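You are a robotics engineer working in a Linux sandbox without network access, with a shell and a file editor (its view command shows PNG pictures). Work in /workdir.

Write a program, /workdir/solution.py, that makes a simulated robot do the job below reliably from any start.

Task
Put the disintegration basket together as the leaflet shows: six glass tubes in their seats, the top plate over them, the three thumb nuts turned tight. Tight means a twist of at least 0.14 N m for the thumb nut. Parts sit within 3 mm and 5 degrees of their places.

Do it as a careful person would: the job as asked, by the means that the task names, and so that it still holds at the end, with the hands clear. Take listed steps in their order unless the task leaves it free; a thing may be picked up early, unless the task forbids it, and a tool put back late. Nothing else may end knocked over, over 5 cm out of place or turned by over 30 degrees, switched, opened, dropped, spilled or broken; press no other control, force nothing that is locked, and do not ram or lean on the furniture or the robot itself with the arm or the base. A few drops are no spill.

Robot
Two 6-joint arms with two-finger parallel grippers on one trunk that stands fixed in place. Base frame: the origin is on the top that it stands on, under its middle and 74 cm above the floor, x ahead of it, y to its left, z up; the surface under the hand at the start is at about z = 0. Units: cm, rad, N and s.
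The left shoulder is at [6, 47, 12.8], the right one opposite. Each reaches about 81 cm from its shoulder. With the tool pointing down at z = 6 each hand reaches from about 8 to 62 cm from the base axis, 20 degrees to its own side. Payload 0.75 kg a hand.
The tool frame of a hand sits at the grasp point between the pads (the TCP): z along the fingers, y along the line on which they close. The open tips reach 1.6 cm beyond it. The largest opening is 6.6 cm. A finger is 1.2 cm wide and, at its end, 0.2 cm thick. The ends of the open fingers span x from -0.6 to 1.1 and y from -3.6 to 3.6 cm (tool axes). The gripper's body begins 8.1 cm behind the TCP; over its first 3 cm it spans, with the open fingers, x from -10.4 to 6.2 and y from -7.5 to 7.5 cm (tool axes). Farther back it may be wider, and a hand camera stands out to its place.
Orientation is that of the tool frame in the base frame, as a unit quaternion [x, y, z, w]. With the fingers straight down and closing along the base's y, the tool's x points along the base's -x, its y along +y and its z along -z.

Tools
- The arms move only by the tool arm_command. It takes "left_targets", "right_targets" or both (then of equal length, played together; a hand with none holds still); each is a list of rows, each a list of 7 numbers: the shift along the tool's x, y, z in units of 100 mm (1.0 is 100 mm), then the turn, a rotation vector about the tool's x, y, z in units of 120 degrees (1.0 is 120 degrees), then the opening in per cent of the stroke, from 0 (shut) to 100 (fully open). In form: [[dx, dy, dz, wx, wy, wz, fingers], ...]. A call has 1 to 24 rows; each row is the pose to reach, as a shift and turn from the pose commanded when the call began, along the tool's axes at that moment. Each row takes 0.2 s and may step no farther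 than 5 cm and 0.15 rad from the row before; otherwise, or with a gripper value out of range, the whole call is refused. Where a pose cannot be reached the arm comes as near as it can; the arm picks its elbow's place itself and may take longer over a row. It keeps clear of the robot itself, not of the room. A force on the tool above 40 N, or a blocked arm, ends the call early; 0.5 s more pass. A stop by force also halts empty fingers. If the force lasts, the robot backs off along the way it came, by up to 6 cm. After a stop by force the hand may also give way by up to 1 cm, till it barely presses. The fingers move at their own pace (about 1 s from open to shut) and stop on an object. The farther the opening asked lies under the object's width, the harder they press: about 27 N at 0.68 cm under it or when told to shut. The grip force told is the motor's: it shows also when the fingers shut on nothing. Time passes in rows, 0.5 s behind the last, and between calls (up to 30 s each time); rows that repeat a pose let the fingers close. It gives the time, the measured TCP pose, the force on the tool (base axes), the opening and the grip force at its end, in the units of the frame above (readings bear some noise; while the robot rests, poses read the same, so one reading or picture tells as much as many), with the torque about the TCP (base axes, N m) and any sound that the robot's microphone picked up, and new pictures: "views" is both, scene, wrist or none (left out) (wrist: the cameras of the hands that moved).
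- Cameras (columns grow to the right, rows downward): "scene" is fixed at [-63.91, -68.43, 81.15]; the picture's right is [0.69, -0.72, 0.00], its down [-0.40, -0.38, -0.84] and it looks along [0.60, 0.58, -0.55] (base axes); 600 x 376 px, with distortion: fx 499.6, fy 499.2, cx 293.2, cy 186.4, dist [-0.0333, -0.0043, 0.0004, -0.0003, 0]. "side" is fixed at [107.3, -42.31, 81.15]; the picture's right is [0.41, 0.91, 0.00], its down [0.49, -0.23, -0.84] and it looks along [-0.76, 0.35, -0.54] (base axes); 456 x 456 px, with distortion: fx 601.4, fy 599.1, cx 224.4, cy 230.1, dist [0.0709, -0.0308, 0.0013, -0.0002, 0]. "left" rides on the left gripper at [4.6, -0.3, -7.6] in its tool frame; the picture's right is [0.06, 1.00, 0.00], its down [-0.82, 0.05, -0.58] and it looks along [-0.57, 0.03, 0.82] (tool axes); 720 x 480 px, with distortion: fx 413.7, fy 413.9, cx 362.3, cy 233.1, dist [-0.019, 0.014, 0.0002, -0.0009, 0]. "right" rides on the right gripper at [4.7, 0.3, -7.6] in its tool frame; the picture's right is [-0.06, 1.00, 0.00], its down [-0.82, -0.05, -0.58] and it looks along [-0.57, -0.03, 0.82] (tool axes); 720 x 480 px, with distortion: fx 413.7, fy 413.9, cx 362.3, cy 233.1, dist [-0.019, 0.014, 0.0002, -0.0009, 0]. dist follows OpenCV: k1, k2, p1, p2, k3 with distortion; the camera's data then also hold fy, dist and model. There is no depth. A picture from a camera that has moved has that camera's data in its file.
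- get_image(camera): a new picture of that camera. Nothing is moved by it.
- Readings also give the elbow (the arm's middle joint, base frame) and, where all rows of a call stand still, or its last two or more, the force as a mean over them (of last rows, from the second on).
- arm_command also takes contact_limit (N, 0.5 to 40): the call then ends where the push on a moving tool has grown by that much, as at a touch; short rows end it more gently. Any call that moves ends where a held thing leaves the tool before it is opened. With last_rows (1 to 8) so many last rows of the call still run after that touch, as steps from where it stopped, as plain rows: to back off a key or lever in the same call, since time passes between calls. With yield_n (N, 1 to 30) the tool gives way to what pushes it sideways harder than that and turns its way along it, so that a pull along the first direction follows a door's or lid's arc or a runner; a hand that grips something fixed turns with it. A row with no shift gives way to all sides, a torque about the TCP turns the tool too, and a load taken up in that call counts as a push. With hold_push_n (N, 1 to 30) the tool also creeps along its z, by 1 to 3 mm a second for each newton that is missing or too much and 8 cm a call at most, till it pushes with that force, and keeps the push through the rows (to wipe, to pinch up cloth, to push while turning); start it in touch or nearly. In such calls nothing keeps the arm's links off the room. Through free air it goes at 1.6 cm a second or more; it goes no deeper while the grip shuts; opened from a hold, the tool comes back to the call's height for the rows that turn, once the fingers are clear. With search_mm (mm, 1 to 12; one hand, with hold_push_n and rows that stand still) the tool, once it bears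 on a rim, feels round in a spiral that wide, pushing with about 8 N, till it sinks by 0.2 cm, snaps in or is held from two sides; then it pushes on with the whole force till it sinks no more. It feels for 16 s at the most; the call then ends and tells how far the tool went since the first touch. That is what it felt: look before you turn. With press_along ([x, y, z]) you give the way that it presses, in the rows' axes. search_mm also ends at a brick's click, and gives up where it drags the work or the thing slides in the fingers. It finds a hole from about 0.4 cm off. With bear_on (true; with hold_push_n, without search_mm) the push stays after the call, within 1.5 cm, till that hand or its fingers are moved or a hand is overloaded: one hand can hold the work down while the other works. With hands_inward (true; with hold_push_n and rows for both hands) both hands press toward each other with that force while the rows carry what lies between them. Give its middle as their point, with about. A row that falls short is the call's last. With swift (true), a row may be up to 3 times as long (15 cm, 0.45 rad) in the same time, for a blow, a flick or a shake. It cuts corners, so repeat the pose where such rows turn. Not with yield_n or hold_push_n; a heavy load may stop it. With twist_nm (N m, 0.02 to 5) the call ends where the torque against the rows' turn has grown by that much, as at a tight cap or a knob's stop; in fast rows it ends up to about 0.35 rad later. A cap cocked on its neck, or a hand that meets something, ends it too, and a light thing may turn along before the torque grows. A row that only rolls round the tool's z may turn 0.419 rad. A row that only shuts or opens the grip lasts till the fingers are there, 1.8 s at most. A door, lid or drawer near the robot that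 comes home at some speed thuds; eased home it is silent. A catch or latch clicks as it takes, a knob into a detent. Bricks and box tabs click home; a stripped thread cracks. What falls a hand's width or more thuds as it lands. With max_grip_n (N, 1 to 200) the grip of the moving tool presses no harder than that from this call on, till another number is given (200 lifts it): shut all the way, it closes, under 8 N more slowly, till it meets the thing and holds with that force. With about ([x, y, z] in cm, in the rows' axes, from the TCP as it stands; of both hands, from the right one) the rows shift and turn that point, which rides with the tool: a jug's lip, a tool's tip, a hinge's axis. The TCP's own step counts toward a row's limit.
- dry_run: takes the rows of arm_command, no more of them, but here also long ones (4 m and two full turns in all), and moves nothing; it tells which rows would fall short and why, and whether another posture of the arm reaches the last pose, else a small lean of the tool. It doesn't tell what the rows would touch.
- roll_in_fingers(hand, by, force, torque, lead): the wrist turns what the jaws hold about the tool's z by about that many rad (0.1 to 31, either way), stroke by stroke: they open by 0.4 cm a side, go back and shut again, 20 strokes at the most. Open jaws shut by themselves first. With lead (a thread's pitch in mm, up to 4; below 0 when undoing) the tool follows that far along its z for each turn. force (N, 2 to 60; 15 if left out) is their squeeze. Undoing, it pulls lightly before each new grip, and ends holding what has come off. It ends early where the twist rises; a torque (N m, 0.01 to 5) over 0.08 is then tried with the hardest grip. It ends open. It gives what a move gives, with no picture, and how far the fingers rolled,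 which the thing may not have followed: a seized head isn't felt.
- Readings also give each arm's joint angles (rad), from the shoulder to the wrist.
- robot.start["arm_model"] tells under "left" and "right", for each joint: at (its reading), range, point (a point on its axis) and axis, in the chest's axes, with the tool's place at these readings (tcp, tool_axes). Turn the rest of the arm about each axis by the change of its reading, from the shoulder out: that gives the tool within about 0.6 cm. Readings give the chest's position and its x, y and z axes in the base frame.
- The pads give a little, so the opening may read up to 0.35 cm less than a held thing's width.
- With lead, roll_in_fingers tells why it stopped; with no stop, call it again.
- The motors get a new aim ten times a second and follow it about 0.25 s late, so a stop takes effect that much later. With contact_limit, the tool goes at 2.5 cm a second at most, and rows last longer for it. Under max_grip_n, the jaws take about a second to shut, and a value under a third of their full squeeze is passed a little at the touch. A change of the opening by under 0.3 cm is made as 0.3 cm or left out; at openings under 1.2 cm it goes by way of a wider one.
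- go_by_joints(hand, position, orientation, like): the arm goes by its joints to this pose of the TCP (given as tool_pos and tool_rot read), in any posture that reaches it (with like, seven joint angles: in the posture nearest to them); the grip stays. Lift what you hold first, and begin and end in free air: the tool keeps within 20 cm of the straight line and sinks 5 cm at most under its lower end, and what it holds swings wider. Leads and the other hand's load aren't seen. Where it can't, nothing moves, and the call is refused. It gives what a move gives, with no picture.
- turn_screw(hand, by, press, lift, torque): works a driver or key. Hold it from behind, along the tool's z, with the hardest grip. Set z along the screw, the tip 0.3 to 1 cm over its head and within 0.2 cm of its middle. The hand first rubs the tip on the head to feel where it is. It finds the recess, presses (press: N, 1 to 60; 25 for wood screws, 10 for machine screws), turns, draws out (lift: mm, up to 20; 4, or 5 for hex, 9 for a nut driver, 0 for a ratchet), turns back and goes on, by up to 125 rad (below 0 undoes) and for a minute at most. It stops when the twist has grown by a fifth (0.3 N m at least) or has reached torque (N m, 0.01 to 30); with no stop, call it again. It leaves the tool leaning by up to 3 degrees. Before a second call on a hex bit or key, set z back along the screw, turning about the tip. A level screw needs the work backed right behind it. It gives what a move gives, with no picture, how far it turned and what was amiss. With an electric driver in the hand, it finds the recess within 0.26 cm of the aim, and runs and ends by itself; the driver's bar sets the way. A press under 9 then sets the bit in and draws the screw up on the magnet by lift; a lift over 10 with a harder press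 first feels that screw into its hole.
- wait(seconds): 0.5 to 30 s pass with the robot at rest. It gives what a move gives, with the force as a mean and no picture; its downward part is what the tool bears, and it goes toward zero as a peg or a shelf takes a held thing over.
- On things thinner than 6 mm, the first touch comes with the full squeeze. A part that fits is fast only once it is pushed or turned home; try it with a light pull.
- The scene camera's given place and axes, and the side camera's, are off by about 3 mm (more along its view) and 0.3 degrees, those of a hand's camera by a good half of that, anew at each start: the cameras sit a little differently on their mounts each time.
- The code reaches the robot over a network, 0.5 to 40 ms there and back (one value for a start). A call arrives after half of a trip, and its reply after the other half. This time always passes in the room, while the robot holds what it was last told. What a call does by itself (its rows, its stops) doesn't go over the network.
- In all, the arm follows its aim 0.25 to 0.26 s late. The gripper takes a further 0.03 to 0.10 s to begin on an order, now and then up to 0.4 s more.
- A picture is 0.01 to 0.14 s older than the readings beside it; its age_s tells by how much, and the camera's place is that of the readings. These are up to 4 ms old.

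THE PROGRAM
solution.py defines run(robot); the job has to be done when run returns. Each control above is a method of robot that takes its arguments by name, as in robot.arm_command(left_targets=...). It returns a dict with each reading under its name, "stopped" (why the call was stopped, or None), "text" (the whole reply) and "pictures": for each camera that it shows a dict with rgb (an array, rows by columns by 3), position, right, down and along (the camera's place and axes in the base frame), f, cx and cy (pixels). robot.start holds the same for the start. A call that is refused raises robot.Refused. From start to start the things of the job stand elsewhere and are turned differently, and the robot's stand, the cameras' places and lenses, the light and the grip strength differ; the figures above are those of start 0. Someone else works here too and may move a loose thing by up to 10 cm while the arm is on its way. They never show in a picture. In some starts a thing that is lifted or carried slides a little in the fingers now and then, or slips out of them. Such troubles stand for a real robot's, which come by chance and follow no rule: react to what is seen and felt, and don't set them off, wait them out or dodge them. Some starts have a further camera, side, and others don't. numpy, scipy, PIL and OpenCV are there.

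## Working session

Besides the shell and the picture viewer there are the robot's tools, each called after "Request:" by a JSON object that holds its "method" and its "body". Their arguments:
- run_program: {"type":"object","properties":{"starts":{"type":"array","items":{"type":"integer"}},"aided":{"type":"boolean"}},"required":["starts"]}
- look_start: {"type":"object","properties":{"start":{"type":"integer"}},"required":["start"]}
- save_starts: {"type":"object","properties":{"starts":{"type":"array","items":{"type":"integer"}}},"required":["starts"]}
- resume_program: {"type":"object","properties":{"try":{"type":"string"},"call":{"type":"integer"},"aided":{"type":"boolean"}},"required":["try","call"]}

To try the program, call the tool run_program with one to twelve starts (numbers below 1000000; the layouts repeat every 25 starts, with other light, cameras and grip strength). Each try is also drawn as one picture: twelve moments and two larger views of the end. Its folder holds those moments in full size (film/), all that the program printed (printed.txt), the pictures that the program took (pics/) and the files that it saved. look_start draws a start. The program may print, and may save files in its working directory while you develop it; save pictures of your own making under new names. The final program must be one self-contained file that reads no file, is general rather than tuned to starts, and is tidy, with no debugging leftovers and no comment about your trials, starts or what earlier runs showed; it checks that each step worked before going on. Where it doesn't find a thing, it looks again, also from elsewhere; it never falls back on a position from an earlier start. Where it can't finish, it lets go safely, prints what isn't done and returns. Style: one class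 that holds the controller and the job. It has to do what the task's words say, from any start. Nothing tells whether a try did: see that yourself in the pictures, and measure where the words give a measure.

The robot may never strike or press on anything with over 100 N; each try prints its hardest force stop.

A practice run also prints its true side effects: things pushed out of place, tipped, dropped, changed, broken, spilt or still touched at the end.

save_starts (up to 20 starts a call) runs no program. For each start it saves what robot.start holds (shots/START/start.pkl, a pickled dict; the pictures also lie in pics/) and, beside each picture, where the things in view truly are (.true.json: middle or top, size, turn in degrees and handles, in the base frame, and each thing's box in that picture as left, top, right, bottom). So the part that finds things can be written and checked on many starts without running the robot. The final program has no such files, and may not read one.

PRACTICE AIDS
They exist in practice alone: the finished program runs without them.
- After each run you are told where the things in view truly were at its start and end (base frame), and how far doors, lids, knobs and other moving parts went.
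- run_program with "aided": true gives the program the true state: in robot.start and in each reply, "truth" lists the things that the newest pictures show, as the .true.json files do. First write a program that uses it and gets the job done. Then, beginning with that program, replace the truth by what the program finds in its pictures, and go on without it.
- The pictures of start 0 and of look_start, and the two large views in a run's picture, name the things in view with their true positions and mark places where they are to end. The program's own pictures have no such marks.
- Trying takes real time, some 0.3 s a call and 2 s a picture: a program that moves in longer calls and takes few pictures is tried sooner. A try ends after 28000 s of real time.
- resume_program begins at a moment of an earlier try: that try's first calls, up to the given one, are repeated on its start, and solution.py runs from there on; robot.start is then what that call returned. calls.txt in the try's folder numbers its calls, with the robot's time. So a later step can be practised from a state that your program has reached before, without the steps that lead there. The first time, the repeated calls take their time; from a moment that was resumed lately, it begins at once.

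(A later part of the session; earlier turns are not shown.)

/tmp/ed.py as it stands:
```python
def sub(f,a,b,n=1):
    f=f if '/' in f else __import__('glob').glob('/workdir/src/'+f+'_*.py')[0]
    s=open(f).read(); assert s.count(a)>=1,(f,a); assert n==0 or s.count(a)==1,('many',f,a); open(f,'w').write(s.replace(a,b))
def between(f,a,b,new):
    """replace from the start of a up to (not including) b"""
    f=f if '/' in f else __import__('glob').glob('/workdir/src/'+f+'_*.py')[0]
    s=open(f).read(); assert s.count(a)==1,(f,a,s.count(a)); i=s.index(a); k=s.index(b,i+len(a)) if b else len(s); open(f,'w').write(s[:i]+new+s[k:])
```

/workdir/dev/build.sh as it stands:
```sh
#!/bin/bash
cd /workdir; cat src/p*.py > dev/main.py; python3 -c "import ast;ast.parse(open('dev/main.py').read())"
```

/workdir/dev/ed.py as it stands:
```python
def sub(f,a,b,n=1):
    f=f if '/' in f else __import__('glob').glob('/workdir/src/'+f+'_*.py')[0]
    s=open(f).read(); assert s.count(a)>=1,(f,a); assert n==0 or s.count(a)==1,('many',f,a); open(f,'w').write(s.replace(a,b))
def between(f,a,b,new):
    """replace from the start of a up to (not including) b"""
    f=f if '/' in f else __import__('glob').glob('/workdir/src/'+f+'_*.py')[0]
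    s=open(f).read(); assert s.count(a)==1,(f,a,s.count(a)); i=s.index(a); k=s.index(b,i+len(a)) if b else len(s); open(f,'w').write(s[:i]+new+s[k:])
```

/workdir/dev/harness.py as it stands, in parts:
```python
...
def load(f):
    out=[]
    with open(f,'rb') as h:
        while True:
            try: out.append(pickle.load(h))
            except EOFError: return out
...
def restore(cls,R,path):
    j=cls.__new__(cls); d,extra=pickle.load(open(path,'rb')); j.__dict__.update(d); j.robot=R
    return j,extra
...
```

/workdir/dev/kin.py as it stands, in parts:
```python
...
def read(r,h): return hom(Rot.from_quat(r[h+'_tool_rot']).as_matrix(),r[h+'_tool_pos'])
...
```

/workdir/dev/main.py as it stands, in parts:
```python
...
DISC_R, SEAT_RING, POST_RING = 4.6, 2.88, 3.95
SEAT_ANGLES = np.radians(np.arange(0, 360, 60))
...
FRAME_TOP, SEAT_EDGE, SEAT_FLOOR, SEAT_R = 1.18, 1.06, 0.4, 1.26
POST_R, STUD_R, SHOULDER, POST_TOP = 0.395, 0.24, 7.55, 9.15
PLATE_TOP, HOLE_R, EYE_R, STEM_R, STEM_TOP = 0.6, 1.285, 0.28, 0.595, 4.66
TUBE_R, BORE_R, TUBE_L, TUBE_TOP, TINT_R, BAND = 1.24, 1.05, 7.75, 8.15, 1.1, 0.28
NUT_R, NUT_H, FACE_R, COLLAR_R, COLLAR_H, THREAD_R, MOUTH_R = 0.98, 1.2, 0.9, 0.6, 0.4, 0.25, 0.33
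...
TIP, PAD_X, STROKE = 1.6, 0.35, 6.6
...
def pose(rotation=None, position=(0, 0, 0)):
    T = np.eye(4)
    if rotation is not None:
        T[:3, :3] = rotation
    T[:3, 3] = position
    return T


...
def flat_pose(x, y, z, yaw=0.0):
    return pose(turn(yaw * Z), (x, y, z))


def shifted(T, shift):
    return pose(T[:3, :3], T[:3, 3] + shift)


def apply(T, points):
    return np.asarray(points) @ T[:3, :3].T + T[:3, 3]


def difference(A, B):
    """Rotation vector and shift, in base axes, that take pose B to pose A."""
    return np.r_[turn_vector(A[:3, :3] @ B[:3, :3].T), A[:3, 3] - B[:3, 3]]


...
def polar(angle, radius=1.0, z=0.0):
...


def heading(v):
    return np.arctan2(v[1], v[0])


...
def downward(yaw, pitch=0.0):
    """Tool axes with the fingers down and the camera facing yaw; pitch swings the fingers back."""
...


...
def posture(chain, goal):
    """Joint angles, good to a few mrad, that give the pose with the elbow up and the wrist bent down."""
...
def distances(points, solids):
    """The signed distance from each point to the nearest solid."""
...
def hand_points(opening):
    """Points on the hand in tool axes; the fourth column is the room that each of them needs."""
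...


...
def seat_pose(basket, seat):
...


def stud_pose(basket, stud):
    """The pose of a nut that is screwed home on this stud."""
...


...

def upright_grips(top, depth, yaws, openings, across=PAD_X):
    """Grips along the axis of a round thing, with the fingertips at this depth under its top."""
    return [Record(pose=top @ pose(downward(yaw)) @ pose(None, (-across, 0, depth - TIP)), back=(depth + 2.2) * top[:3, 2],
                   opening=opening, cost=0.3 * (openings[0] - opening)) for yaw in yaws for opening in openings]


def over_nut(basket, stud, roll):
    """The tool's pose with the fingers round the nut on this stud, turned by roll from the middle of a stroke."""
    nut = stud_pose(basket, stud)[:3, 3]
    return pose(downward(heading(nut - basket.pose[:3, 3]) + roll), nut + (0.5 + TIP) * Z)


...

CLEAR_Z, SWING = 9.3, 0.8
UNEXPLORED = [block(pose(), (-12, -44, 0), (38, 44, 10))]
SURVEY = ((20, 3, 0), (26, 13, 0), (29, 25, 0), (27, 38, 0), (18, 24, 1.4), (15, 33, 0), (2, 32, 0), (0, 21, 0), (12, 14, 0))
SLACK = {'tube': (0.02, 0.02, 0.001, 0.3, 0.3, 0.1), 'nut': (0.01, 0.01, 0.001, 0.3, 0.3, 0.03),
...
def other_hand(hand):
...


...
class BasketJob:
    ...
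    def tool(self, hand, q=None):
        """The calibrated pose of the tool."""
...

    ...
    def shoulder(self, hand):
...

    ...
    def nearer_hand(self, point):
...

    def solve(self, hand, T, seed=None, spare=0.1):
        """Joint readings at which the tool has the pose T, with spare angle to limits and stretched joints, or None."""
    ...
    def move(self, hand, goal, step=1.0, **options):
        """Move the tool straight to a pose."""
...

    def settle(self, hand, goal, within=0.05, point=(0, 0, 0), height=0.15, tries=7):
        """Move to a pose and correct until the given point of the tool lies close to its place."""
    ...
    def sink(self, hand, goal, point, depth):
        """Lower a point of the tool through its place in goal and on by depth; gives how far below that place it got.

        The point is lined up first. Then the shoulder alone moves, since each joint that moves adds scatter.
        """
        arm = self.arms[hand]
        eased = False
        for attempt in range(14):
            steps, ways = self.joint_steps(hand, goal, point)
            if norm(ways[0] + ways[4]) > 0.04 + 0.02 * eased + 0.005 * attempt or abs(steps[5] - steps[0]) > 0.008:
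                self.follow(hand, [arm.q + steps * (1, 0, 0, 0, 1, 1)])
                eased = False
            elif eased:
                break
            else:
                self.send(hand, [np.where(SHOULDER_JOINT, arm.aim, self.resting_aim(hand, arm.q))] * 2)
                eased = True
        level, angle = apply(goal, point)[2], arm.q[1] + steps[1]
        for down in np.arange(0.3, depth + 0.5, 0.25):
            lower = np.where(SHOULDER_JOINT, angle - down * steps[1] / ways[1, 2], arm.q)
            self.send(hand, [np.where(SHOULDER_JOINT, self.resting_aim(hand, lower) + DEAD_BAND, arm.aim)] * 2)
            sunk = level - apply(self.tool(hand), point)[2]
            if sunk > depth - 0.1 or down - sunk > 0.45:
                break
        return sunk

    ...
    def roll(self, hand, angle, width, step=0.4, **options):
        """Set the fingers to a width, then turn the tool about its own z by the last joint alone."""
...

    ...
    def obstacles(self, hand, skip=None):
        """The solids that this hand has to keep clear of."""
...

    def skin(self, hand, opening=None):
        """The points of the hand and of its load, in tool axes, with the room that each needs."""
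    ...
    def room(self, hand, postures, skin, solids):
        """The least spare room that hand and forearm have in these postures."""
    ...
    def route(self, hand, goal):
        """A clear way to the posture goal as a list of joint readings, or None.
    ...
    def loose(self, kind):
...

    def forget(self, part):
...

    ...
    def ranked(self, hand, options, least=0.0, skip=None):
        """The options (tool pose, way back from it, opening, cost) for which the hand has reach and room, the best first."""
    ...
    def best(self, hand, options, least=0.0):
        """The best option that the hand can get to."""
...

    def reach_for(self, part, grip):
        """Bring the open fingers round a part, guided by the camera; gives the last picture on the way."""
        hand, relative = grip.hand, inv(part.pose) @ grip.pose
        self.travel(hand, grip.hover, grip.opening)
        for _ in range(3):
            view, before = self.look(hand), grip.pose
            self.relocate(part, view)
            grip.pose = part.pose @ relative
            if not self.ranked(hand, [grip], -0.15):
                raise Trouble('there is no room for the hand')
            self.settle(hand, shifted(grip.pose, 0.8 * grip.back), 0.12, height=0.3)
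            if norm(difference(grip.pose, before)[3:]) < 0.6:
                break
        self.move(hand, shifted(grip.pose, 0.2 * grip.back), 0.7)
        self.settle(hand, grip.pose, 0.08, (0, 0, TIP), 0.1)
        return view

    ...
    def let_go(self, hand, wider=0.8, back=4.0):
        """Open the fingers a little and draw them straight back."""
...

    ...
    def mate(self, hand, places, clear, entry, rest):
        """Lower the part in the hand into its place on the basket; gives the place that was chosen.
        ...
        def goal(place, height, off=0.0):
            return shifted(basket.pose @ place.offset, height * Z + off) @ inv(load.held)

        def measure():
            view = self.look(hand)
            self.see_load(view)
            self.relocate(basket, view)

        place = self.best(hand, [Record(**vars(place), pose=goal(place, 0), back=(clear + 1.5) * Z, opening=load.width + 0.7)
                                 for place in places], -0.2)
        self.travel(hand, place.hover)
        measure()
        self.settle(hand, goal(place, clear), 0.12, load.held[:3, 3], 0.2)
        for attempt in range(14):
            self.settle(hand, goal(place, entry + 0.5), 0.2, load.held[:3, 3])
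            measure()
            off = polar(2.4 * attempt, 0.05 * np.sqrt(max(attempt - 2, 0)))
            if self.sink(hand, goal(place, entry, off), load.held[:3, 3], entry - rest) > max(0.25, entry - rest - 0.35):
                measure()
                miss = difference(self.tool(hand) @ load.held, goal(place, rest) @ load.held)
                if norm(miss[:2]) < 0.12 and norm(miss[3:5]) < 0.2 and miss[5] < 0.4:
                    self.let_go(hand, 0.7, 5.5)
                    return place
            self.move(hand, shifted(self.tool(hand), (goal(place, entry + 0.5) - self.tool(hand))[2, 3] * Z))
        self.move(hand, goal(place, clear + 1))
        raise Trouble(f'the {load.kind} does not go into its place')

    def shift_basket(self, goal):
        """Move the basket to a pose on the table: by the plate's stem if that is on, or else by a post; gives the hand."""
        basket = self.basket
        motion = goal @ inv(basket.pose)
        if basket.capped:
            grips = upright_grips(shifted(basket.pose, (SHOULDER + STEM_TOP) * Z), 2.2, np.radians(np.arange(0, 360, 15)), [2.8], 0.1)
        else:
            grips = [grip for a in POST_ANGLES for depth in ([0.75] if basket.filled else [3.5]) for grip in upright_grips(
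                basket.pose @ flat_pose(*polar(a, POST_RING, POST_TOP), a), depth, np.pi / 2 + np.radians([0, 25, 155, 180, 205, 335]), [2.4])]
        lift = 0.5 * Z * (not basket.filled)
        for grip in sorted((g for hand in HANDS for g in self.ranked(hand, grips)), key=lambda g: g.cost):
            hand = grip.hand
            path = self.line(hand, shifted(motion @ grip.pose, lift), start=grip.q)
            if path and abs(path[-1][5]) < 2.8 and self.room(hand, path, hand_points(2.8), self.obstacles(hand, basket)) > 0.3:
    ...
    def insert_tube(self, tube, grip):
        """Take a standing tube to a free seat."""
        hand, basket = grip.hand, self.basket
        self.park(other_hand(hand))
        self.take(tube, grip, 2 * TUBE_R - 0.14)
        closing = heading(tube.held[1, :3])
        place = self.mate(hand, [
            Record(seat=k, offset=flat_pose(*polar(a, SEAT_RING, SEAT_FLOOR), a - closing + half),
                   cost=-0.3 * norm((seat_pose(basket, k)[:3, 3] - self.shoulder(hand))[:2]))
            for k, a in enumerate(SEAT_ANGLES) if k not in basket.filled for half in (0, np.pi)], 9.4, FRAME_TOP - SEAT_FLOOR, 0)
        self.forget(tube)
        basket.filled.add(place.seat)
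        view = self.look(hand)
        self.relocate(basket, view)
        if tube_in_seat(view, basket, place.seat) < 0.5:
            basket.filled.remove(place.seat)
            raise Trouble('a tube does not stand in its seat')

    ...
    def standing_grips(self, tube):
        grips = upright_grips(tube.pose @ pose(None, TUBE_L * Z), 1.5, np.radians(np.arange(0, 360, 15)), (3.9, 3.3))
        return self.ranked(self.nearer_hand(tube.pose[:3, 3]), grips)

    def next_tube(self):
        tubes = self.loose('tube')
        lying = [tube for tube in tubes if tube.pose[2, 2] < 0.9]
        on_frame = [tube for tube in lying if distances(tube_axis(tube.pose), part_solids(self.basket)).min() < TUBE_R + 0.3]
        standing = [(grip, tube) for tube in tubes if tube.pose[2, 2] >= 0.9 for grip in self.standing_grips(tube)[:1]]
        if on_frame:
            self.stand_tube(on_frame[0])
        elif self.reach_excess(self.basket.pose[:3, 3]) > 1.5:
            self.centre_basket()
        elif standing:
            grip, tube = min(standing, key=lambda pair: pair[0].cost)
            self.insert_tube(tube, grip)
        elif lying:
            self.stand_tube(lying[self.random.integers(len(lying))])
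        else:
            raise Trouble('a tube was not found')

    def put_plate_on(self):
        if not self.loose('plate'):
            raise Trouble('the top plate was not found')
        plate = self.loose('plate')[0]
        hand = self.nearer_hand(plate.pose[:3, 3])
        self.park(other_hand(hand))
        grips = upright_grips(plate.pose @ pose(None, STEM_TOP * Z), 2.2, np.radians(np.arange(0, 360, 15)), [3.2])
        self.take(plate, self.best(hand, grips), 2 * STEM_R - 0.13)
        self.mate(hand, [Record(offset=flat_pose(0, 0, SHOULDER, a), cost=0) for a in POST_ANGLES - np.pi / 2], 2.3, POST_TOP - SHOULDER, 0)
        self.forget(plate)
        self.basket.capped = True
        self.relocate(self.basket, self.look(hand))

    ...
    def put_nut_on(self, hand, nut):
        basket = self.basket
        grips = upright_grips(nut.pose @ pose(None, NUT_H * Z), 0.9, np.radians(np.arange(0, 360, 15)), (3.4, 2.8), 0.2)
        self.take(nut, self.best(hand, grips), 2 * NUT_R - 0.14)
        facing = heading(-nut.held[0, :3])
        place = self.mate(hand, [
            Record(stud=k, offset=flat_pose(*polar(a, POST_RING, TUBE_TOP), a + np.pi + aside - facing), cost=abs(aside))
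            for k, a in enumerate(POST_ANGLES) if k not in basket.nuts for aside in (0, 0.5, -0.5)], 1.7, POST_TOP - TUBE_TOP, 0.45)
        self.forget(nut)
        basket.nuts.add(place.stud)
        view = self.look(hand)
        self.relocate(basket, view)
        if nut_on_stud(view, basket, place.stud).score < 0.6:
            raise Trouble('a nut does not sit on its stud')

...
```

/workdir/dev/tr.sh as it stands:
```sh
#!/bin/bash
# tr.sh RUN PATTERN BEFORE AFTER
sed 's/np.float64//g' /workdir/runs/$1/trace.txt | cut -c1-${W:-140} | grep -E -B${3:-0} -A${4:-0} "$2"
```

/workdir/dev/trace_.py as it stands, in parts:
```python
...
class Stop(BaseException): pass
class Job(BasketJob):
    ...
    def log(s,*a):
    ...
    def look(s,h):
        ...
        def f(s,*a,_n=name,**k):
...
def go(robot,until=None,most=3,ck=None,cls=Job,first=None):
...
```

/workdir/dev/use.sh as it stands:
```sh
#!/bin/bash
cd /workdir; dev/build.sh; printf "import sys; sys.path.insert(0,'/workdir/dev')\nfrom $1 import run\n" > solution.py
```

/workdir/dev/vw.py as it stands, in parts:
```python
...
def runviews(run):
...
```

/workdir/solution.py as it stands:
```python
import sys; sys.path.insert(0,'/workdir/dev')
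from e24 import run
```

```bash
cd /workdir && cat dev/vw.py | head -40; grep -n -E "survey|found|TROUBLE|STEP" runs/025_start0/trace.txt | cut -c1-400
```

```text
"""vw.py RUN N [N..]: overlays of the views taken at these calls"""
import sys; sys.path.insert(0,'/workdir/dev')
from main import *
from harness import *
import glob,mont
np.set_printoptions(precision=2,suppress=True,linewidth=200)
def runviews(run):
    d=run if '/' in run else '/workdir/runs/'+run
    V=load(d+'/views.pkl'); F=[f for f in sorted(glob.glob(d+'/pics/*.png'),key=lambda f:int(f.split('/')[-1].split('_')[0])) if f.endswith(('left.png','right.png'))]
    F=[f for f in F if '/000_' not in f][-len(V):]
    for v,f in zip(V,F): v.file=f
    return {v.n:v for v in V}
def get(v):
    if not hasattr(v,'rgb'): v.rgb=cv2.imread(v.file)[:,:,::-1].copy()
    return v
if __name__=='__main__':
    V=runviews(sys.argv[1]); ims=[]; raw='raw' in sys.argv
    for n in sys.argv[2:]:
        if n=='raw': continue
        v=get(V[int(n)]); im=v.rgb[:,:,::-1].copy()
        if v.load and not raw: overlay(v,v.tool@v.load.held,model_of(v.load),im)
        if v.basket and not raw: overlay(beside(v,v.load) if v.load else v,v.basket.pose,model_of(v.basket),im)
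        cv2.putText(im,n,(4,16),0,.6,(0,255,255),2); ims.append(im)
    mont.mont(ims,'/workdir/v/a.png',2 if len(ims)>1 else 1,1.0 if len(ims)>1 else 1.8)
1:[38 52s] survey
2:[76 94s]   found 8 [('b', 18.7, 5.9, 4.6, 1.0), ('p', 24.1, -14.2, 3.2, 1.0), ('t', 19.8, 24.3, 4.7, 1.0), ('t', 10.6, 35.0, 3.9, 1.0), ('t', 14.8, 23.7, 4.7, 1.0), ('t', 17.8, 30.9, 4.7, 1.0), ('t', 24.0, 25.1, 4.7, 1.0), ('t', 16.6, 14.0, 1.9, -0.18), ('n', 8.0, -32.5, 0.6, 0.41999998688697815), ('n', 21.8, -31.2, 0.6, 0.3799999952316284), ('n', 15.5, -21.6, 1.4, 0.36000001430511475)]
3:[76 94s] STEP 1 [] False set() set() cpu 14
14:[98 140s] STEP 2 [] False set() set() cpu 18
21:[120 175s] STEP 3 [] False set() set() cpu 19
39:[169 224s] STEP 4 [4] False set() set() cpu 21
54:[201 258s] STEP 5 [2, 4] False set() set() cpu 22
69:[227 285s] STEP 6 [0, 2, 4] False set() set() cpu 23
84:[258 317s] STEP 7 [0, 2, 3, 4] False set() set() cpu 24
111:[334 387s] STEP 8 [0, 2, 3, 4, 5] False set() set() cpu 25
112:[334 387s] TROUBLE a tube was not found ['next_tube:1779']
114:[335 391s] survey
116:[384 453s]   found 8 [('b', 17.9, 2.2, 4.5, 1.0), ('p', 24.1, -14.2, 3.2, 1.0), ('t', 10.6, 35.0, 3.9, 1.0), ('n', 8.1, -32.4, 0.6, 0.4000000059604645), ('n', 22.0, -31.2, 0.6, 0.3799999952316284), ('n', 15.5, -21.6, 1.4, 0.3400000035762787)]
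117:[384 453s] STEP 9 [0, 2, 3, 4, 5] False set() set() cpu 34
118:[384 453s] TROUBLE a tube was not found ['next_tube:1779']
120:[384 453s] survey
122:[433 521s]   found 8 [('b', 17.9, 2.2, 4.5, 1.0), ('p', 24.1, -14.2, 3.1, 1.0), ('t', 10.6, 35.0, 3.9, 1.0), ('n', 7.9, -32.4, 0.6, 0.4099999964237213), ('n', 21.9, -31.2, 0.6, 0.3799999952316284), ('n', 15.5, -21.6, 1.4, 0.36000001430511475)]
123:[433 521s] STEP 10 [0, 2, 3, 4, 5] False set() set() cpu 43
124:[433 521s] TROUBLE a tube was not found ['next_tube:1779']
```

```bash
cd /workdir && dev/tr.sh 025_start18 "no room" 8 1 | cut -c1-170; dev/tr.sh 025_start22 "no room" 7 0 | cut -c1-170;  dev/tr.sh 025_start10 "tube is not where" 8 12 | cut -c1-170; python - <<'EOF'
import sys; sys.path.insert(0,'dev')
from main import *; from harness import *
np.set_printoptions(precision=2,suppress=True,linewidth=200)
j,_=restore(BasketJob,None,'runs/025_start0/ck_433.pkl')
t=j.loose('tube')[0]; h='left'; print(j.arms[h].chain.limits.T, j.shoulder(h))
so=j.obstacles(h)
for g in upright_grips(t.pose @ pose(None, TUBE_L * Z), 1.5, np.radians(np.arange(0, 360, 45)), (3.9,)):
    qs=[posture(j.arms[h].chain,shifted(g.pose,s*g.back)) for s in (0,1)]
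    print(qs[0],qs[1],j.room(h,[q-j.arms[h].offsets for q in qs],hand_points(3.9),so))
EOF
```

```text
[180 212s]   grip left 3.08 -> 3.07 [17.71  0.04  8.26]
[182 214s]   see basket [20.74 -0.33  0.03] d [ 0.49 -0.   -0.03  0.04] 0.89/178 err [ 0.15 -0.21  0.  ] t0
[182 214s] STEP 4 [1, 3, 5] False set() set() cpu 17
[182 214s]  take tube z [-0.  0. -1.] o 3.9 c -1.9
[184 218s]   see tube [13.78 34.35 -0.05] d [-0.   -0.01  0.04 -0.05] 0.95/112 err [ 0.39 -0.04 -0.08] t0
[190 223s]   grip left 0.00 -> 2.38 [14.01 34.06  7.8 ]
[192 225s]   held tube [ 0.52 -0.01  7.75] [-0.  0. -1.] 0.96 err [ 0.47 -0.02  0.01] t1
[192 225s]  mate
[192 225s] TROUBLE there is no room for the hand ['next_tube:1775', 'insert_tube:1732', 'mate:1654', 'best:1561']
[192 225s]  recover
[414 473s]   grip left 3.32 -> 3.33 [ 6.4  24.54  4.76]
[415 475s] STEP 9 [0, 2, 3, 4, 5] False set() set() cpu 25
[415 475s]  take tube z [ 0.  0. -1.] o 3.9 c -2.2
[417 478s]   see tube [ 6.   25.53  0.01] d [ 0.   -0.01 -0.1   0.01] 0.93/111 err [ 0.19 -0.07 -0.02] t0
[423 484s]   grip left 0.00 -> 2.37 [ 6.02 25.1   7.83]
[425 486s]   held tube [0.59 0.   7.79] [-0.  0. -1.] 0.95 err [ 0.22 -0.03 -0.03] t1
[425 486s]  mate
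[425 486s] TROUBLE there is no room for the hand ['next_tube:1775', 'insert_tube:1732', 'mate:1654', 'best:1561']
--
[483 562s]   found 8 [('b', 18.1, 1.5, 4.5, 1.0), ('p', 13.2, -16.4, 3.1, 0.99), ('t', 6.0, 25.4, 3.9, 1.0), ('n', 24.2, -24.1, 1.4, 0.46999
[483 562s] STEP 10 [0, 2, 3, 4, 5] False set() set() cpu 34
[483 562s]  take tube z [ 0.  0. -1.] o 3.9 c -2.1
[485 569s]   see tube [ 6.02 25.34  0.02] d [ 0.   -0.01 -0.06  0.02] 0.93/112 err [ 0.21 -0.06 -0.01] t0
[497 580s]   grip left 0.00 -> 2.37 [ 5.91 24.86  7.61]
[499 582s]   held tube [0.54 0.06 7.58] [ 0.01 -0.01 -1.  ] 1.00 err [ 0.16 -0.03  0.04] t1
[499 582s]  mate
[499 582s] TROUBLE there is no room for the hand ['next_tube:1775', 'insert_tube:1732', 'mate:1654', 'best:1561']
--
[557 658s]   found 8 [('b', 18.1, 1.5, 4.6, 1.0), ('p', 13.2, -16.6, 2.9, 0.99), ('t', 6.0, 25.4, 3.9, 1.0), ('n', 24.2, -24.1, 1.4, 0.46999
[557 658s] STEP 11 [0, 2, 3, 4, 5] False set() set() cpu 43
[557 658s]  take tube z [ 0.  0. -1.] o 3.9 c -2.1
[559 666s]   see tube [ 5.89 25.32  0.02] d [ 0.   -0.07 -0.04  0.02] 0.98/111 err [ 0.19 -0.08 -0.01] t0
[567 673s]   grip left 0.00 -> 2.37 [ 5.82 24.95  7.8 ]
[569 676s]   held tube [0.5  0.11 7.74] [-0.   -0.02 -1.  ] 0.95 err [0.16 0.01 0.06] t1
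[569 676s]  mate
[569 676s] TROUBLE there is no room for the hand ['next_tube:1775', 'insert_tube:1732', 'mate:1654', 'best:1561']
[238 288s]   see basket [17.95 -1.14 -0.03] d [-0.67 -0.03  0.05 -0.02] 0.92/137 err [-0.36 -0.13 -0.06] t0
[240 291s]   grip left 3.08 -> 3.07 [16.34 -3.47  8.24]
[242 294s]   see basket [17.95 -1.1  -0.02] d [-0.52  0.    0.04  0.02] 0.91/240 err [-0.36 -0.19 -0.04] t0
[242 294s] STEP 7 [1, 2, 3, 4, 5] False set() set() cpu 20
[242 294s]  stand_tube tube
[246 300s]   see tube [28.33 28.1   1.3 ] d [ 0.79  0.03 -0.01  0.07] 0.89/62 err [-0.01 -0.16  0.05] t90
[246 300s]  take tube z [ 0.1   0.64 -0.77] o 3.9 c -2.6
[248 307s]   relocate FAILED tube [28.33 28.11  1.31]
[248 307s] TROUBLE the tube is not where it was ['next_tube:1777', 'stand_tube:1756', 'take:1583', 'reach_for:1569', 'relocate:1519']
[248 307s]  recover
[250 313s] survey
[298 374s]   see basket [17.96 -1.1  -0.06] d [ 0.09  0.04 -0.01 -0.06] 0.96/369 err [-0.34 -0.2  -0.08] t0
[299 377s]   found 8 [('b', 18.0, -1.1, 4.5, 1.0), ('p', 24.1, -19.6, 3.1, 0.99), ('t', 36.5, 28.4, 1.3, -0.03), ('n', 17.8, -41.2, 0.6, 0.4
[299 377s] STEP 8 [1, 2, 3, 4, 5] False set() set() cpu 30
[299 377s]  stand_tube tube
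[303 387s]   see tube [37.28 24.5   1.39] d [-0.1   0.04 -0.06  0.01] 0.95/62 err [ 0.02 -0.3   0.01] t90
[303 387s]  take tube z [ 0.11 -0.53 -0.84] o 3.9 c -2.1
[305 394s]   see tube [37.4  24.61  1.56] d [0.19 0.13 0.11 0.24] 0.91/35 err [ 0.12 -0.2   0.27] t90
[312 401s]   grip left 0.00 -> 2.38 [35.85 31.95  2.31]
[314 403s]   held tube [ 6.13 -0.08  4.52] [-0.83  0.01 -0.56] 0.93 err [ 0.06 -0.23  0.67] t90
[314 403s]  set_down
[[-3.05 -1.82  0.03 -3.05 -1.83 -3.05]
 [ 3.05  1.22  3.11  3.05  2.2   3.05]] [ 6.   46.99 12.82]
[ 1.18 -0.69  2.67 -0.    1.16  1.18] [ 1.18 -0.75  2.57 -0.    1.33  1.18] -1.745627663439933
[ 1.18 -0.7   2.68 -0.    1.17  1.97] [ 1.18 -0.76  2.57 -0.    1.33  1.97] -1.7427579510942035
[ 1.2  -0.71  2.68 -0.    1.18  2.77] [ 1.2  -0.77  2.58 -0.    1.34  2.77] -0.5413734056107202
[ 1.22 -0.71  2.68 -0.    1.18 -2.71] [ 1.22 -0.77  2.58 -0.    1.34 -2.71] -0.5412669144224367
[ 1.23 -0.7   2.68 -0.    1.17 -1.91] [ 1.23 -0.76  2.57 -0.    1.33 -1.91] -1.745301961304186
[ 1.23 -0.69  2.67 -0.    1.16 -1.13] [ 1.23 -0.75  2.57 -0.    1.33 -1.13] -1.7457448002530356
[ 1.22 -0.68  2.67 -0.    1.16 -0.36] [ 1.22 -0.74  2.56 -0.    1.32 -0.36] -1.4730095527857934
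[ 1.2  -0.68  2.67 -0.    1.16  0.41] [ 1.2  -0.74  2.56 -0.    1.32  0.41] -1.3554164574103895
```

```bash
cd /workdir && cat > /tmp/d1.py <<'EOF'
import sys; sys.path.insert(0,'/workdir/dev')
from vw import *
for run,ck,n in (('025_start22',415,425),('025_start18',182,192)):
    j,_=restore(BasketJob,None,f'/workdir/runs/{run}/ck_{ck}.pkl'); V=runviews(run); v=V[n]; h='left'; a=j.arms[h]; a.q=v.q; a.opening=2.37; a.fingers=0
    t=min(j.loose('tube'),key=lambda t:norm(t.pose[:3,3]-v.tool[:3,3])); t.held=v.load.held; t.width=2.37; a.load=t
    b=j.basket; closing=heading(t.held[1,:3]); so=j.obstacles(h)
    print(run,b.filled,'tubes',[(x.pose[:3,3],x.pose[2,2].round(2)) for x in j.loose('tube')])
    for k,an in enumerate(SEAT_ANGLES):
        if k in b.filled: continue
        for half in (0,np.pi):
            T=b.pose@flat_pose(*polar(an,SEAT_RING,SEAT_FLOOR),an-closing+half)@inv(t.held)
            qs=[j.solve(h,shifted(T,s*10.9*Z)) for s in (0,.5,1)]
            if any(q is None for q in qs): print(k,half,'no ik',[posture(a.chain,shifted(T,s*10.9*Z)) for s in (0,1)]); continue
            r=j.route(h,qs[2])
            print(k,round(half),qs[0],'room %.2f'%j.room(h,qs,hand_points(3.07),so),'route',r is not None,'ends',[round(j.room(h,[q],j.skin(h),so),2) for q in (a.q,qs[2])])
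EOF
python /tmp/d1.py
```

```text
025_start22 {0, 2, 3, 4, 5} tubes [(array([ 6.01, 25.64,  0.  ]), np.float64(1.0))]
1 0 [1.26 0.38 1.54 0.02 1.22 0.78] room -0.13 route True ends [np.float64(2.76), np.float64(1.87)]
1 3 [ 1.27  0.37  1.56  0.03  1.21 -2.35] room -0.14 route True ends [np.float64(2.76), np.float64(1.86)]
025_start18 {1, 3, 5} tubes [(array([13.79, 34.32,  0.  ]), np.float64(1.0)), (array([ 4.72, 24.54,  1.36]), np.float64(-0.02)), (array([26.36, 21.08,  1.35]), np.float64(-0.03))]
0 0 [1.24 0.42 1.46 0.03 1.26 1.53] room -0.06 route True ends [np.float64(1.4), np.float64(1.86)]
0 3 [ 1.26  0.43  1.45  0.03  1.27 -1.59] room -0.07 route True ends [np.float64(1.4), np.float64(1.87)]
2 0 [ 1.3   0.57  1.21  0.03  1.37 -2.59] room -0.07 route True ends [np.float64(1.4), np.float64(1.84)]
2 3 [1.29 0.59 1.18 0.03 1.38 0.54] room -0.05 route True ends [np.float64(1.4), np.float64(1.85)]
4 0 [ 1.2   0.59  1.17  0.04  1.39 -0.6 ] room -0.05 route True ends [np.float64(1.4), np.float64(1.85)]
4 3 [1.2  0.57 1.22 0.03 1.37 2.54] room -0.07 route True ends [np.float64(1.4), np.float64(1.86)]
```

```bash
cd /workdir && cat > /tmp/d1.py <<'EOF'
import sys; sys.path.insert(0,'/workdir/dev')
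from vw import *
for run,ck,n,held in (('025_start22',415,425,(.59,0,7.79)),('025_start18',182,192,(.52,-.01,7.75))):
    j,_=restore(BasketJob,None,f'/workdir/runs/{run}/ck_{ck}.pkl'); V=runviews(run); v=V[n]; h='left'; a=j.arms[h]; a.q=v.q; a.opening=2.37; a.fingers=0
    t=min(j.loose('tube'),key=lambda t:norm(t.pose[:3,3]-v.tool[:3,3])); t.held=v.load.held.copy(); print(t.held[:3,3]); t.held[:3,3]=held; t.width=2.37; a.load=t
    b=j.basket; closing=heading(t.held[1,:3]); so=j.obstacles(h)
    for k,an in enumerate(SEAT_ANGLES):
        if k in b.filled: continue
        for half in (0,np.pi):
          out=[]
          for d in (-.4,-.2,0,.2,.4):
            T=b.pose@flat_pose(*polar(an,SEAT_RING,SEAT_FLOOR),an-closing+half+d)@inv(t.held)
            qs=[j.solve(h,shifted(T,s*10.9*Z)) for s in (0,.5,1)]
            out.append(9 if qs[0] is None else j.room(h,qs,hand_points(3.07),so))
            if d==0 and qs[0] is not None:
                P=hand_points(3.07); r=distances(apply(T,P[:,:3]),so)-P[:,3]; w=P[r.argmin()]
          print(k,round(half),np.array(out),w)
EOF
python /tmp/d1.py
```

```text
[ 0.43 -0.03  7.81]
1 0 [-0.21  0.07 -0.21 -0.36 -0.76] [-0.75 -1.67  0.    0.25]
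1 3 [-0.76 -0.38 -0.21  0.08 -0.21] [-0.75  1.67  0.    0.25]
[0.39 0.   7.88]
0 0 [-0.25  0.01 -0.24 -0.31 -0.74] [-0.75 -1.67  0.    0.25]
0 3 [-0.76 -0.3  -0.24  0.   -0.26] [-0.75  1.67  0.    0.25]
2 0 [ 9.    0.03 -0.24 -0.32 -0.76] [-0.75 -1.67  0.    0.25]
2 3 [-0.73 -0.28 -0.22 -0.02 -0.26] [-0.75  1.67  0.    0.25]
4 0 [-0.26 -0.   -0.23 -0.28 -0.72] [-0.75 -1.67  0.    0.25]
4 3 [-0.76 -0.32 -0.25  0.02 -0.26] [-0.75  1.67  0.    0.25]
```

```bash
cd /workdir && cat > /tmp/ed4.py <<'EOF'
import sys; sys.path.insert(0,'/workdir/dev')
from ed import *
between('p4z','def upright_grips','def over_nut','''def upright_grips(top, depth, yaws, openings, across=PAD_X, pitch=0.0):
    """Grips along the axis of a round thing, or pitched against it, with the fingertips at this depth under its top."""
    tools = [top @ pose(downward(yaw, pitch), (0.5 - depth) * Z) @ pose(None, (-across, 0, 0.5 - TIP)) for yaw in yaws]
    return [Record(pose=tool, back=-(depth + 2.2) * tool[:3, 2], opening=opening, cost=0.3 * (openings[0] - opening))
            for tool in tools for opening in openings]


''')
sub('p7','''    def reach_for(self''','''    def grips_from_above(self, hand, top, depth, openings, across=PAD_X):
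        """The grips on a standing thing for which there is room: upright ones, or else slanting ones."""
        for pitches in ((0,), (0.25, -0.25), (0.5, -0.5)):
            grips = self.ranked(hand, [grip for pitch in pitches for grip in upright_grips(top, depth, ALL_ROUND, openings, across, pitch)])
            if grips:
                break
        return grips

    def reach_for(self''')
sub('p7','''upright_grips(shifted(basket.pose, (SHOULDER + STEM_TOP) * Z), 2.2, np.radians(np.arange(0, 360, 15)), [2.8], 0.1)''','''upright_grips(shifted(basket.pose, (SHOULDER + STEM_TOP) * Z), 2.2, ALL_ROUND, [2.8], 0.1)''')
sub('p5','CLEAR_Z, SWING = 9.3, 0.8\n','CLEAR_Z, SWING = 9.3, 0.8\nALL_ROUND = np.radians(np.arange(0, 360, 15))\n')
between('p7','''        for attempt in range(14):''','''        self.move(hand, goal(place, clear + 1))''','''        for attempt in range(14):
            self.settle(hand, goal(place, entry + 0.5), 0.2, load.held[:3, 3])
            measure()
            off = polar(2.4 * attempt, 0.05 * np.sqrt(max(attempt - 2, 0)))
            sunk = self.sink(hand, goal(place, entry, off), load.held[:3, 3], entry - rest)
            if sunk > max(0.25, entry - rest - 0.35) and (load.kind == 'plate' or seen_in_place()):
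                self.let_go(hand, 0.7, 5.5)
                return place
            self.move(hand, shifted(self.tool(hand), (goal(place, entry + 0.5) - self.tool(hand))[2, 3] * Z))
''')
sub('p7','''        place = self.best(hand, [Record(**vars(place)''','''        def seen_in_place():
            measure()
            miss = difference(self.tool(hand) @ load.held, goal(place, rest) @ load.held)
            return norm(miss[:2]) < 0.12 and norm(miss[3:5]) < 0.2 and miss[5] < 0.4

        place = self.best(hand, [Record(**vars(place)''')
between('p8','''        place = self.mate(hand, [
            Record(seat=k''','''        self.forget(tube)''','''        places = [Record(seat=k, offset=flat_pose(*polar(a, SEAT_RING, SEAT_FLOOR), a - closing + half + aside),
                         cost=-0.3 * norm((seat_pose(basket, k)[:3, 3] - self.shoulder(hand))[:2]))
                  for k, a in enumerate(SEAT_ANGLES) if k not in basket.filled
                  for half in (0, np.pi) for aside in (0, 0.1, -0.1, 0.2, -0.2)]
        place = self.mate(hand, places, 9.4, FRAME_TOP - SEAT_FLOOR, 0)
''')
between('p8','''        grips = upright_grips(tube.pose @ pose(None, TUBE_L * Z)''','''    def next_tube''','''        return self.grips_from_above(self.nearer_hand(tube.pose[:3, 3]), tube.pose @ pose(None, TUBE_L * Z), 1.5, (3.9, 3.3))

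''')
sub('p8','''upright_grips(plate.pose @ pose(None, STEM_TOP * Z), 2.2, np.radians(np.arange(0, 360, 15)), [3.2])''','''self.grips_from_above(hand, plate.pose @ pose(None, STEM_TOP * Z), 2.2, [3.2])''')
sub('p8','''upright_grips(nut.pose @ pose(None, NUT_H * Z), 0.9, np.radians(np.arange(0, 360, 15)), (3.4, 2.8), 0.2)''','''self.grips_from_above(hand, nut.pose @ pose(None, NUT_H * Z), 0.9, (3.4, 2.8), 0.2)''')
EOF
python /tmp/ed4.py; grep -n STEP runs/025_start6/trace.txt runs/025_start13/trace.txt| grep "5\] F" | cut -c1-120
cat > dev/e25.py <<'EOF'
from trace_ import *
def run(robot): go(robot,until=lambda s:len(s.basket.nuts)>0,most=1,ck=open('/workdir/dev/ck.txt').read().strip())
EOF
dev/use.sh e25; python - <<'EOF'
import sys; sys.path.insert(0,'dev')
from main import *; from harness import *
np.set_printoptions(precision=2,suppress=True,linewidth=200)
j,_=restore(BasketJob,None,'runs/025_start0/ck_433.pkl')
for g in j.standing_grips(j.loose('tube')[0])[:3]: print(g.pose[:3,2],g.pose[:3,3],g.q,g.cost)
EOF
```

```text
runs/025_start6/trace.txt:40:[144 180s] STEP 4 [3, 5] False set() set() cpu 16
runs/025_start6/trace.txt:58:[181 216s] STEP 5 [1, 3, 5] False set() set() cpu 17
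runs/025_start6/trace.txt:73:[215 252s] STEP 6 [1, 3, 4, 5] False set() set() cpu 18
runs/025_start6/trace.txt:84:[237 287s] STEP 7 [1, 3, 4, 5] False set() set() cpu 20
runs/025_start6/trace.txt:99:[268 321s] STEP 8 [1, 2, 3, 4, 5] False set() set() cpu 21
runs/025_start6/trace.txt:110:[290 354s] STEP 9 [1, 2, 3, 4, 5] False set() set() cpu 24
runs/025_start6/trace.txt:125:[329 396s] STEP 10 [0, 1, 2, 3, 4, 5] False set() set() cpu 25
runs/025_start6/trace.txt:150:[428 522s] STEP 11 [0, 1, 2, 3, 4, 5] False set() set() cpu 33
runs/025_start6/trace.txt:175:[527 654s] STEP 12 [0, 1, 2, 3, 4, 5] False set() set() cpu 42
runs/025_start13/trace.txt:46:[194 231s] STEP 4 [3, 5] False set() set() cpu 18
runs/025_start13/trace.txt:61:[231 270s] STEP 5 [1, 3, 5] False set() set() cpu 19
runs/025_start13/trace.txt:76:[262 302s] STEP 6 [1, 3, 4, 5] False set() set() cpu 20
runs/025_start13/trace.txt:91:[305 350s] STEP 7 [1, 2, 3, 4, 5] False set() set() cpu 21
runs/025_start13/trace.txt:106:[341 389s] STEP 8 [0, 1, 2, 3, 4, 5] False set() set() cpu 22
runs/025_start13/trace.txt:128:[436 515s] STEP 9 [0, 1, 2, 3, 4, 5] False set() set() cpu 29
runs/025_start13/trace.txt:153:[538 651s] STEP 10 [0, 1, 2, 3, 4, 5] False set() set() cpu 37
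[-0.06  0.24 -0.97] [10.74 34.39  7.73] [ 1.22 -0.43  2.55 -0.    1.3  -0.06] -2.213249332550583
[-0.12  0.21 -0.97] [10.89 34.45  7.73] [ 1.14 -0.44  2.55  0.05  1.3   0.1 ] -2.2037982787440145
[-0.17  0.17 -0.97] [11.01 34.54  7.73] [ 1.06 -0.45  2.55  0.09  1.3   0.27] -2.1616643808981912
```

```bash
cd /workdir && echo /workdir/runs/025_start6/ck_329.pkl > dev/ck.txt && cat > dev/e26.py <<'EOF'
from trace_ import *
class J(Job):
    def tr(s,stud):
        p=stud_pose(s.basket,stud)[:3,3]
        T=[t for t in s.robot.truth if t['name']=='thumb nut']; F=[t for t in s.robot.truth if 'frame' in t['name'] or t['name']=='basket top plate']
        t=min(T,key=lambda t:norm(t['centre']-p)) if T else None
        return (t and (t['centre'],t['yaw'],t['tilt'])),[(f['centre'],f['yaw']) for f in F[:1]]
    def centre_on_nut(s,h,stud,lift=0.):
        r=super().centre_on_nut(h,stud,lift); s.log('  nut height %.2f'%r,s.tr(stud)); return r
    def state(s,h,tag):
        a=s.arms[h]; o=s.arms[other_hand(h)]
        s.log('  ',tag,'twist %.3f lag %.1f'%(a.twist,(a.aim-a.q)[5]*1000),'open',a.opening,'F',a.force,'tool',s.tool(h)[:3,3],'helper',s.tool(other_hand(h))[:3,3],o.force)
    def note(s,r):
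        if hasattr(s,'robot') and hasattr(s.robot,'base') and any(w in r.get('text','') for w in ('crack','sound','click','hear','thud')): s.log('   TEXT',[l for l in r['text'].split('\n') if any(w in l for w in ('crack','sound','click','hear','thud'))])
        return super().note(r)
    def screw(s,h,stud):
        a=s.arms[h]; s.look(other_hand(h))
        for k in range(36):
            if k%4==0: s.centre_on_nut(h,stud)
            s.roll(h,2*SWING,0,max_grip_n=8); s.state(h,f'stroke {k}'); tw=a.twist
            s.roll(h,-2*SWING,2.8)
            if tw>.1 and k>12: break
        for force in (8,12,18,200):
            s.centre_on_nut(h,stud); s.log(' force',force)
            for k in range(10):
                s.roll(h,.16,0,max_grip_n=force); s.state(h,f'step {k}')
            s.look(h); s.log('  truth',s.tr(stud))
            s.roll(h,-1.6,2.8)
        s.centre_on_nut(h,stud)
        raise Stop()
def run(robot): go(robot,most=1,ck=open('/workdir/dev/ck.txt').read().strip(),cls=J)
EOF
dev/use.sh e26
```

```text
(no output)
```

Request:
{"method": "resume_program", "body": {"try": "runs/025_start6", "call": 329, "aided": true}}

```text
start 6: the program ran to its end; ended at 586 s after 149 calls; force stops 0; side effects: none; picture: runs/026_start6/film.png
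truly, at the start (base frame, cm): basket frame middle [15.1, 5.2, 4.6], turned -17.0 degrees; basket tube middle [4.3, 26.8, 3.9], turned -127.0 degrees; basket tube middle [3.4, 17.7, 1.2], turned 90.0 degrees; basket tube middle [13.1, 18.0, 4.7], turned -93.0 degrees; basket tube middle [18.1, 36.4, 1.2], turned -4.0 degrees; basket tube middle [17.2, 22.4, 4.7], turned -117.0 degrees; basket tube middle [18.7, 17.7, 4.7], turned -93.0 degrees; basket top plate middle [13.8, -18.8, 3.2], turned -60.0 degrees; thumb nut middle [5.3, -30.6, 0.6], turned -127.0 degrees; thumb nut middle [14.9, -36.4, 0.6], turned 82.0 degrees; thumb nut middle [19.4, -32.6, 1.4], turned -87.0 degrees; basket leaflet middle [43.8, 1.8, 13.3], turned -108.0 degrees; top plate holder middle [15.0, -25.5, 0.4], turned -90.0 degrees; basket tube holder middle [15.4, 23.7, 1.0], turned -93.0 degrees
truly, at the end (base frame, cm): basket frame middle [18.0, 2.2, 4.6], turned -19.0 degrees; basket tube middle [20.7, 1.2, 4.3], turned -131.0 degrees; basket tube middle [17.4, 5.0, 4.3], turned 174.0 degrees; basket tube middle [15.3, 3.1, 4.3], turned -126.0 degrees; basket tube middle [15.8, 0.3, 4.3], turned -43.0 degrees; basket tube middle [18.5, -0.7, 4.3], turned -44.0 degrees; basket tube middle [20.2, 4.1, 4.3], turned -127.0 degrees; basket top plate middle [18.0, 2.2, 9.9], turned -19.0 degrees; thumb nut middle [5.3, -30.6, 0.6], turned -127.0 degrees; thumb nut middle [14.9, -36.4, 0.6], turned 82.0 degrees; thumb nut middle [20.6, -0.8, 9.2], turned -5.0 degrees; basket tube holder middle [15.4, 23.7, 1.0], turned -93.0 degrees; basket leaflet middle [43.8, 1.8, 13.3], turned -108.0 degrees; top plate holder middle [15.0, -25.5, 0.4], turned -90.0 degrees
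END (6, True, {1}, set()) troubles 2 calls 149 sim 586 real 205 cpu 8
```

```bash
cd /workdir && cut -c1-210 runs/026_start6/trace.txt | tail -62; cat runs/026_start6/printed.txt
```

```text
[329 0s] STEP 11 [0, 1, 2, 3, 4, 5] False set() set() cpu 0
[330 399s]  take plate z [ 0.   -0.01 -1.  ] o 3.2 c -4.3
[332 402s]   see plate [ 13.75 -19.02   0.86] d [-0.02 -0.05 -0.03  0.04] 1.00/207 err [-0.06 -0.23 -0.01] t0
[338 408s]   grip right 0.00 -> 1.08 [ 13.78 -18.71   4.9 ]
[340 410s]   held plate [ 0.2  -0.01  4.06] [ 0. -0. -1.] 0.89 err [-0.05 -0.2   0.07] t0
[340 410s]  mate
[342 414s]   held plate [ 0.2  -0.01  4.06] [ 0. -0. -1.] 0.87 err [-0.08 -0.24  0.05] t1
[342 414s]   see basket [17.93  2.12  0.05] d [-0.58  0.12 -0.03 -0.02] 0.87/85 err [ 0.   -0.26  0.03] t0
[345 416s]   held plate [ 0.2  -0.01  4.05] [ 0. -0. -1.] 0.81 err [ 0.03 -0.29 -0.04] t1
[345 416s]   see basket [17.93  2.13 -0.03] d [-0.06  0.    0.01 -0.08] 0.87/61 err [ 0.01 -0.26 -0.05] t0
[356 426s]   SUNK 1.50/1.60 calls 11 off [-0.11 -0.11] F [-1.7 -3.6  5.1]
[358 428s]   grip right 1.78 -> 1.76 [17.64  2.36 11.68]
[360 431s]   see basket [17.88  2.    0.03] d [ 0.66 -0.05 -0.13  0.06] 0.93/194 err [-0.04 -0.29  0.  ] t0
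[360 431s] STEP 12 [0, 1, 2, 3, 4, 5] True set() set() cpu 1
[362 435s]  take nut z [ 0.  0. -1.] o 3.4 c -2.8
[364 436s]   see nut [ 19.26 -32.81   0.91] d [-0.   -0.02  0.01 -0.01] 1.00/52 err [-0.14 -0.21  0.11] t0
[370 442s]   grip right 0.00 -> 1.87 [ 19.44 -32.68   2.88]
[372 444s]   held nut [ 0.13 -0.01  2.05] [-0. -0. -1.] 0.66 err [-0.06 -0.22  0.03] t1
[372 444s]  mate
[374 448s]   held nut [ 0.13 -0.01  2.06] [-0.01 -0.   -1.  ] 0.61 err [-0.03 -0.27 -0.06] t1
[374 448s]   see basket [17.85  2.03  0.02] d [ 0.02 -0.02  0.03 -0.01] 0.76/134 err [-0.04 -0.27 -0.  ] t0
[377 450s]   held nut [ 0.13 -0.01  2.06] [-0.01 -0.   -1.  ] 0.61 err [ 0.03 -0.23 -0.  ] t0
[377 450s]   see basket [17.83  2.02  0.02] d [-0.08 -0.02 -0.01 -0.  ] 0.82/99 err [-0.06 -0.28 -0.01] t0
[386 458s]   SUNK 0.47/0.55 calls 9 off [-0.06  0.09] F [-1.8 -4.6  2.8]
[387 458s]   held nut [0.09 0.   2.06] [-0.01 -0.   -1.  ] 0.82 err [-0.04 -0.24  0.  ] t1
[387 458s]   see basket [17.84  1.98  0.09] d [-0.96  0.01 -0.04  0.08] 0.92/92 err [-0.03 -0.22  0.07] t0
[389 461s]   grip right 2.55 -> 2.55 [20.3  -0.82 10.71]
[391 463s]   see basket [17.83  1.97  0.09] d [ 0.46 -0.01 -0.01 -0.  ] 0.87/174 err [-0.04 -0.25  0.06] t0
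[391 463s] STEP 13 [0, 1, 2, 3, 4, 5] True {1} set() cpu 2
[391 463s]  tighten
[400 480s]   grip left 0.73 -> 0.66 [19.19  6.64  9.89]
[402 484s]   see basket [17.74  2.12 -0.03] d [ 0.36 -0.1   0.15 -0.12] 0.59/118 err [-0.14 -0.09 -0.05] t0
[404 486s]   nut height 0.51 (([20.4, -0.8, 9.3], -5.0, 0), [([17.9, 2.2, 4.6], -20.0)])
[406 486s]   relocate FAILED basket [17.74  2.12 -0.03]
[406 486s] TROUBLE the basket is not where it was ['tighten:1906', 'centre_on_nut:1877', 'relocate:1521']
[406 486s]  recover
[408 488s]   grip left 1.46 -> 1.45 [19.23  6.57 10.02]
[412 500s] survey
[450 541s]   found 8 [('b', 17.8, 2.1, 4.5, 1.0), ('n', 5.1, -31.2, 0.6, 0.41999998688697815), ('n', 14.8, -36.2, 0.6, 0.3400000035762787)]
[450 541s] STEP 14 [0, 1, 2, 3, 4, 5] True {1} set() cpu 7
[450 541s]  tighten
[460 560s]   grip left 0.73 -> 0.79 [19.03  6.81  9.8 ]
[462 564s]   see basket [17.79  2.11 -0.02] d [-0.    0.05 -0.01  0.01] 0.72/125 err [-0.1  -0.09 -0.04] t0
[465 567s]   nut height 0.48 (([20.4, -0.8, 9.3], -5.0, 0), [([17.9, 2.2, 4.6], -20.0)])
[467 567s]   see basket [17.77  2.07 -0.02] d [ 0.07 -0.02 -0.04 -0.  ] 0.59/115 err [-0.12 -0.12 -0.05] t0
[469 569s]   nut height 0.46 (([20.4, -0.8, 9.3], -5.0, 0), [([17.9, 2.2, 4.6], -20.0)])
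[470 571s]    stroke 0 twist 0.030 lag 10.4 open 1.87 F [ 0.   1.4 -0.5] tool [20.44 -0.92 10.22] helper [19.07  6.77  9.91] [ 0.5 -1.7 -4.9]
[472 575s]    stroke 1 twist -0.002 lag 6.4 open 1.94 F [-0.1  2.   0.4] tool [20.41 -0.94 10.21] helper [19.09  6.77  9.93] [ 1.3 -1.6 -3.7]
[474 579s]    stroke 2 twist 0.013 lag 11.4 open 1.87 F [2.2 7.  1.4] tool [20.43 -0.92 10.22] helper [19.1   6.76  9.96] [ 0.7 -2.1 -2.8]
[476 584s]    stroke 3 twist 0.015 lag 10.4 open 1.94 F [4.4 9.6 0.2] tool [20.45 -0.91 10.21] helper [19.09  6.76  9.98] [ 1.4 -1.9 -2.8]
[478 586s]   relocate FAILED basket [17.77  2.07 -0.02]
[478 586s] TROUBLE the basket is not where it was ['tighten:1906', 'centre_on_nut:1877', 'relocate:1521']
END (6, True, {1}, set()) troubles 2 calls 149 sim 586 real 205 cpu 8
```

```bash
cd /workdir && python dev/vw.py 026_start6 402 406 468 478
```

```text
Traceback (most recent call last):
  File "/workdir/dev/vw.py", line 20, in <module>
    v=get(V[int(n)]); im=v.rgb[:,:,::-1].copy()
          ~^^^^^^^^
KeyError: 468
```

View /workdir/v/a.png

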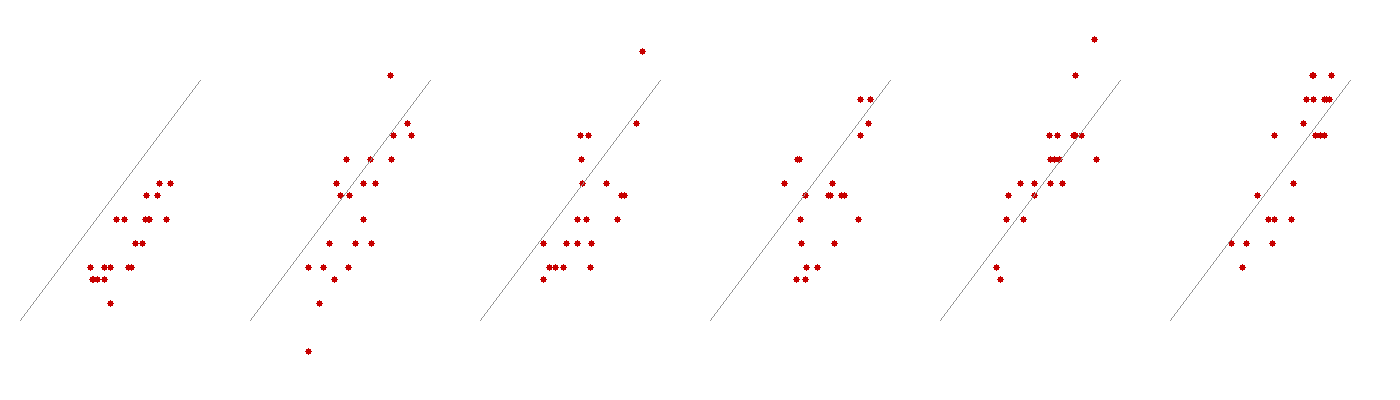

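```bash
cd /workdir && python -c "
import sys; sys.path.insert(0,'dev')
from vw import *
print([(n,v.hand[0]) for n,v in runviews('026_start6').items()][-10:])"; python dev/vw.py 026_start6 402 406 466 478
```

```text
[(439, 'r'), (441, 'r'), (443, 'r'), (445, 'r'), (447, 'r'), (449, 'r'), (462, 'r'), (466, 'l'), (467, 'r'), (478, 'r')]
```

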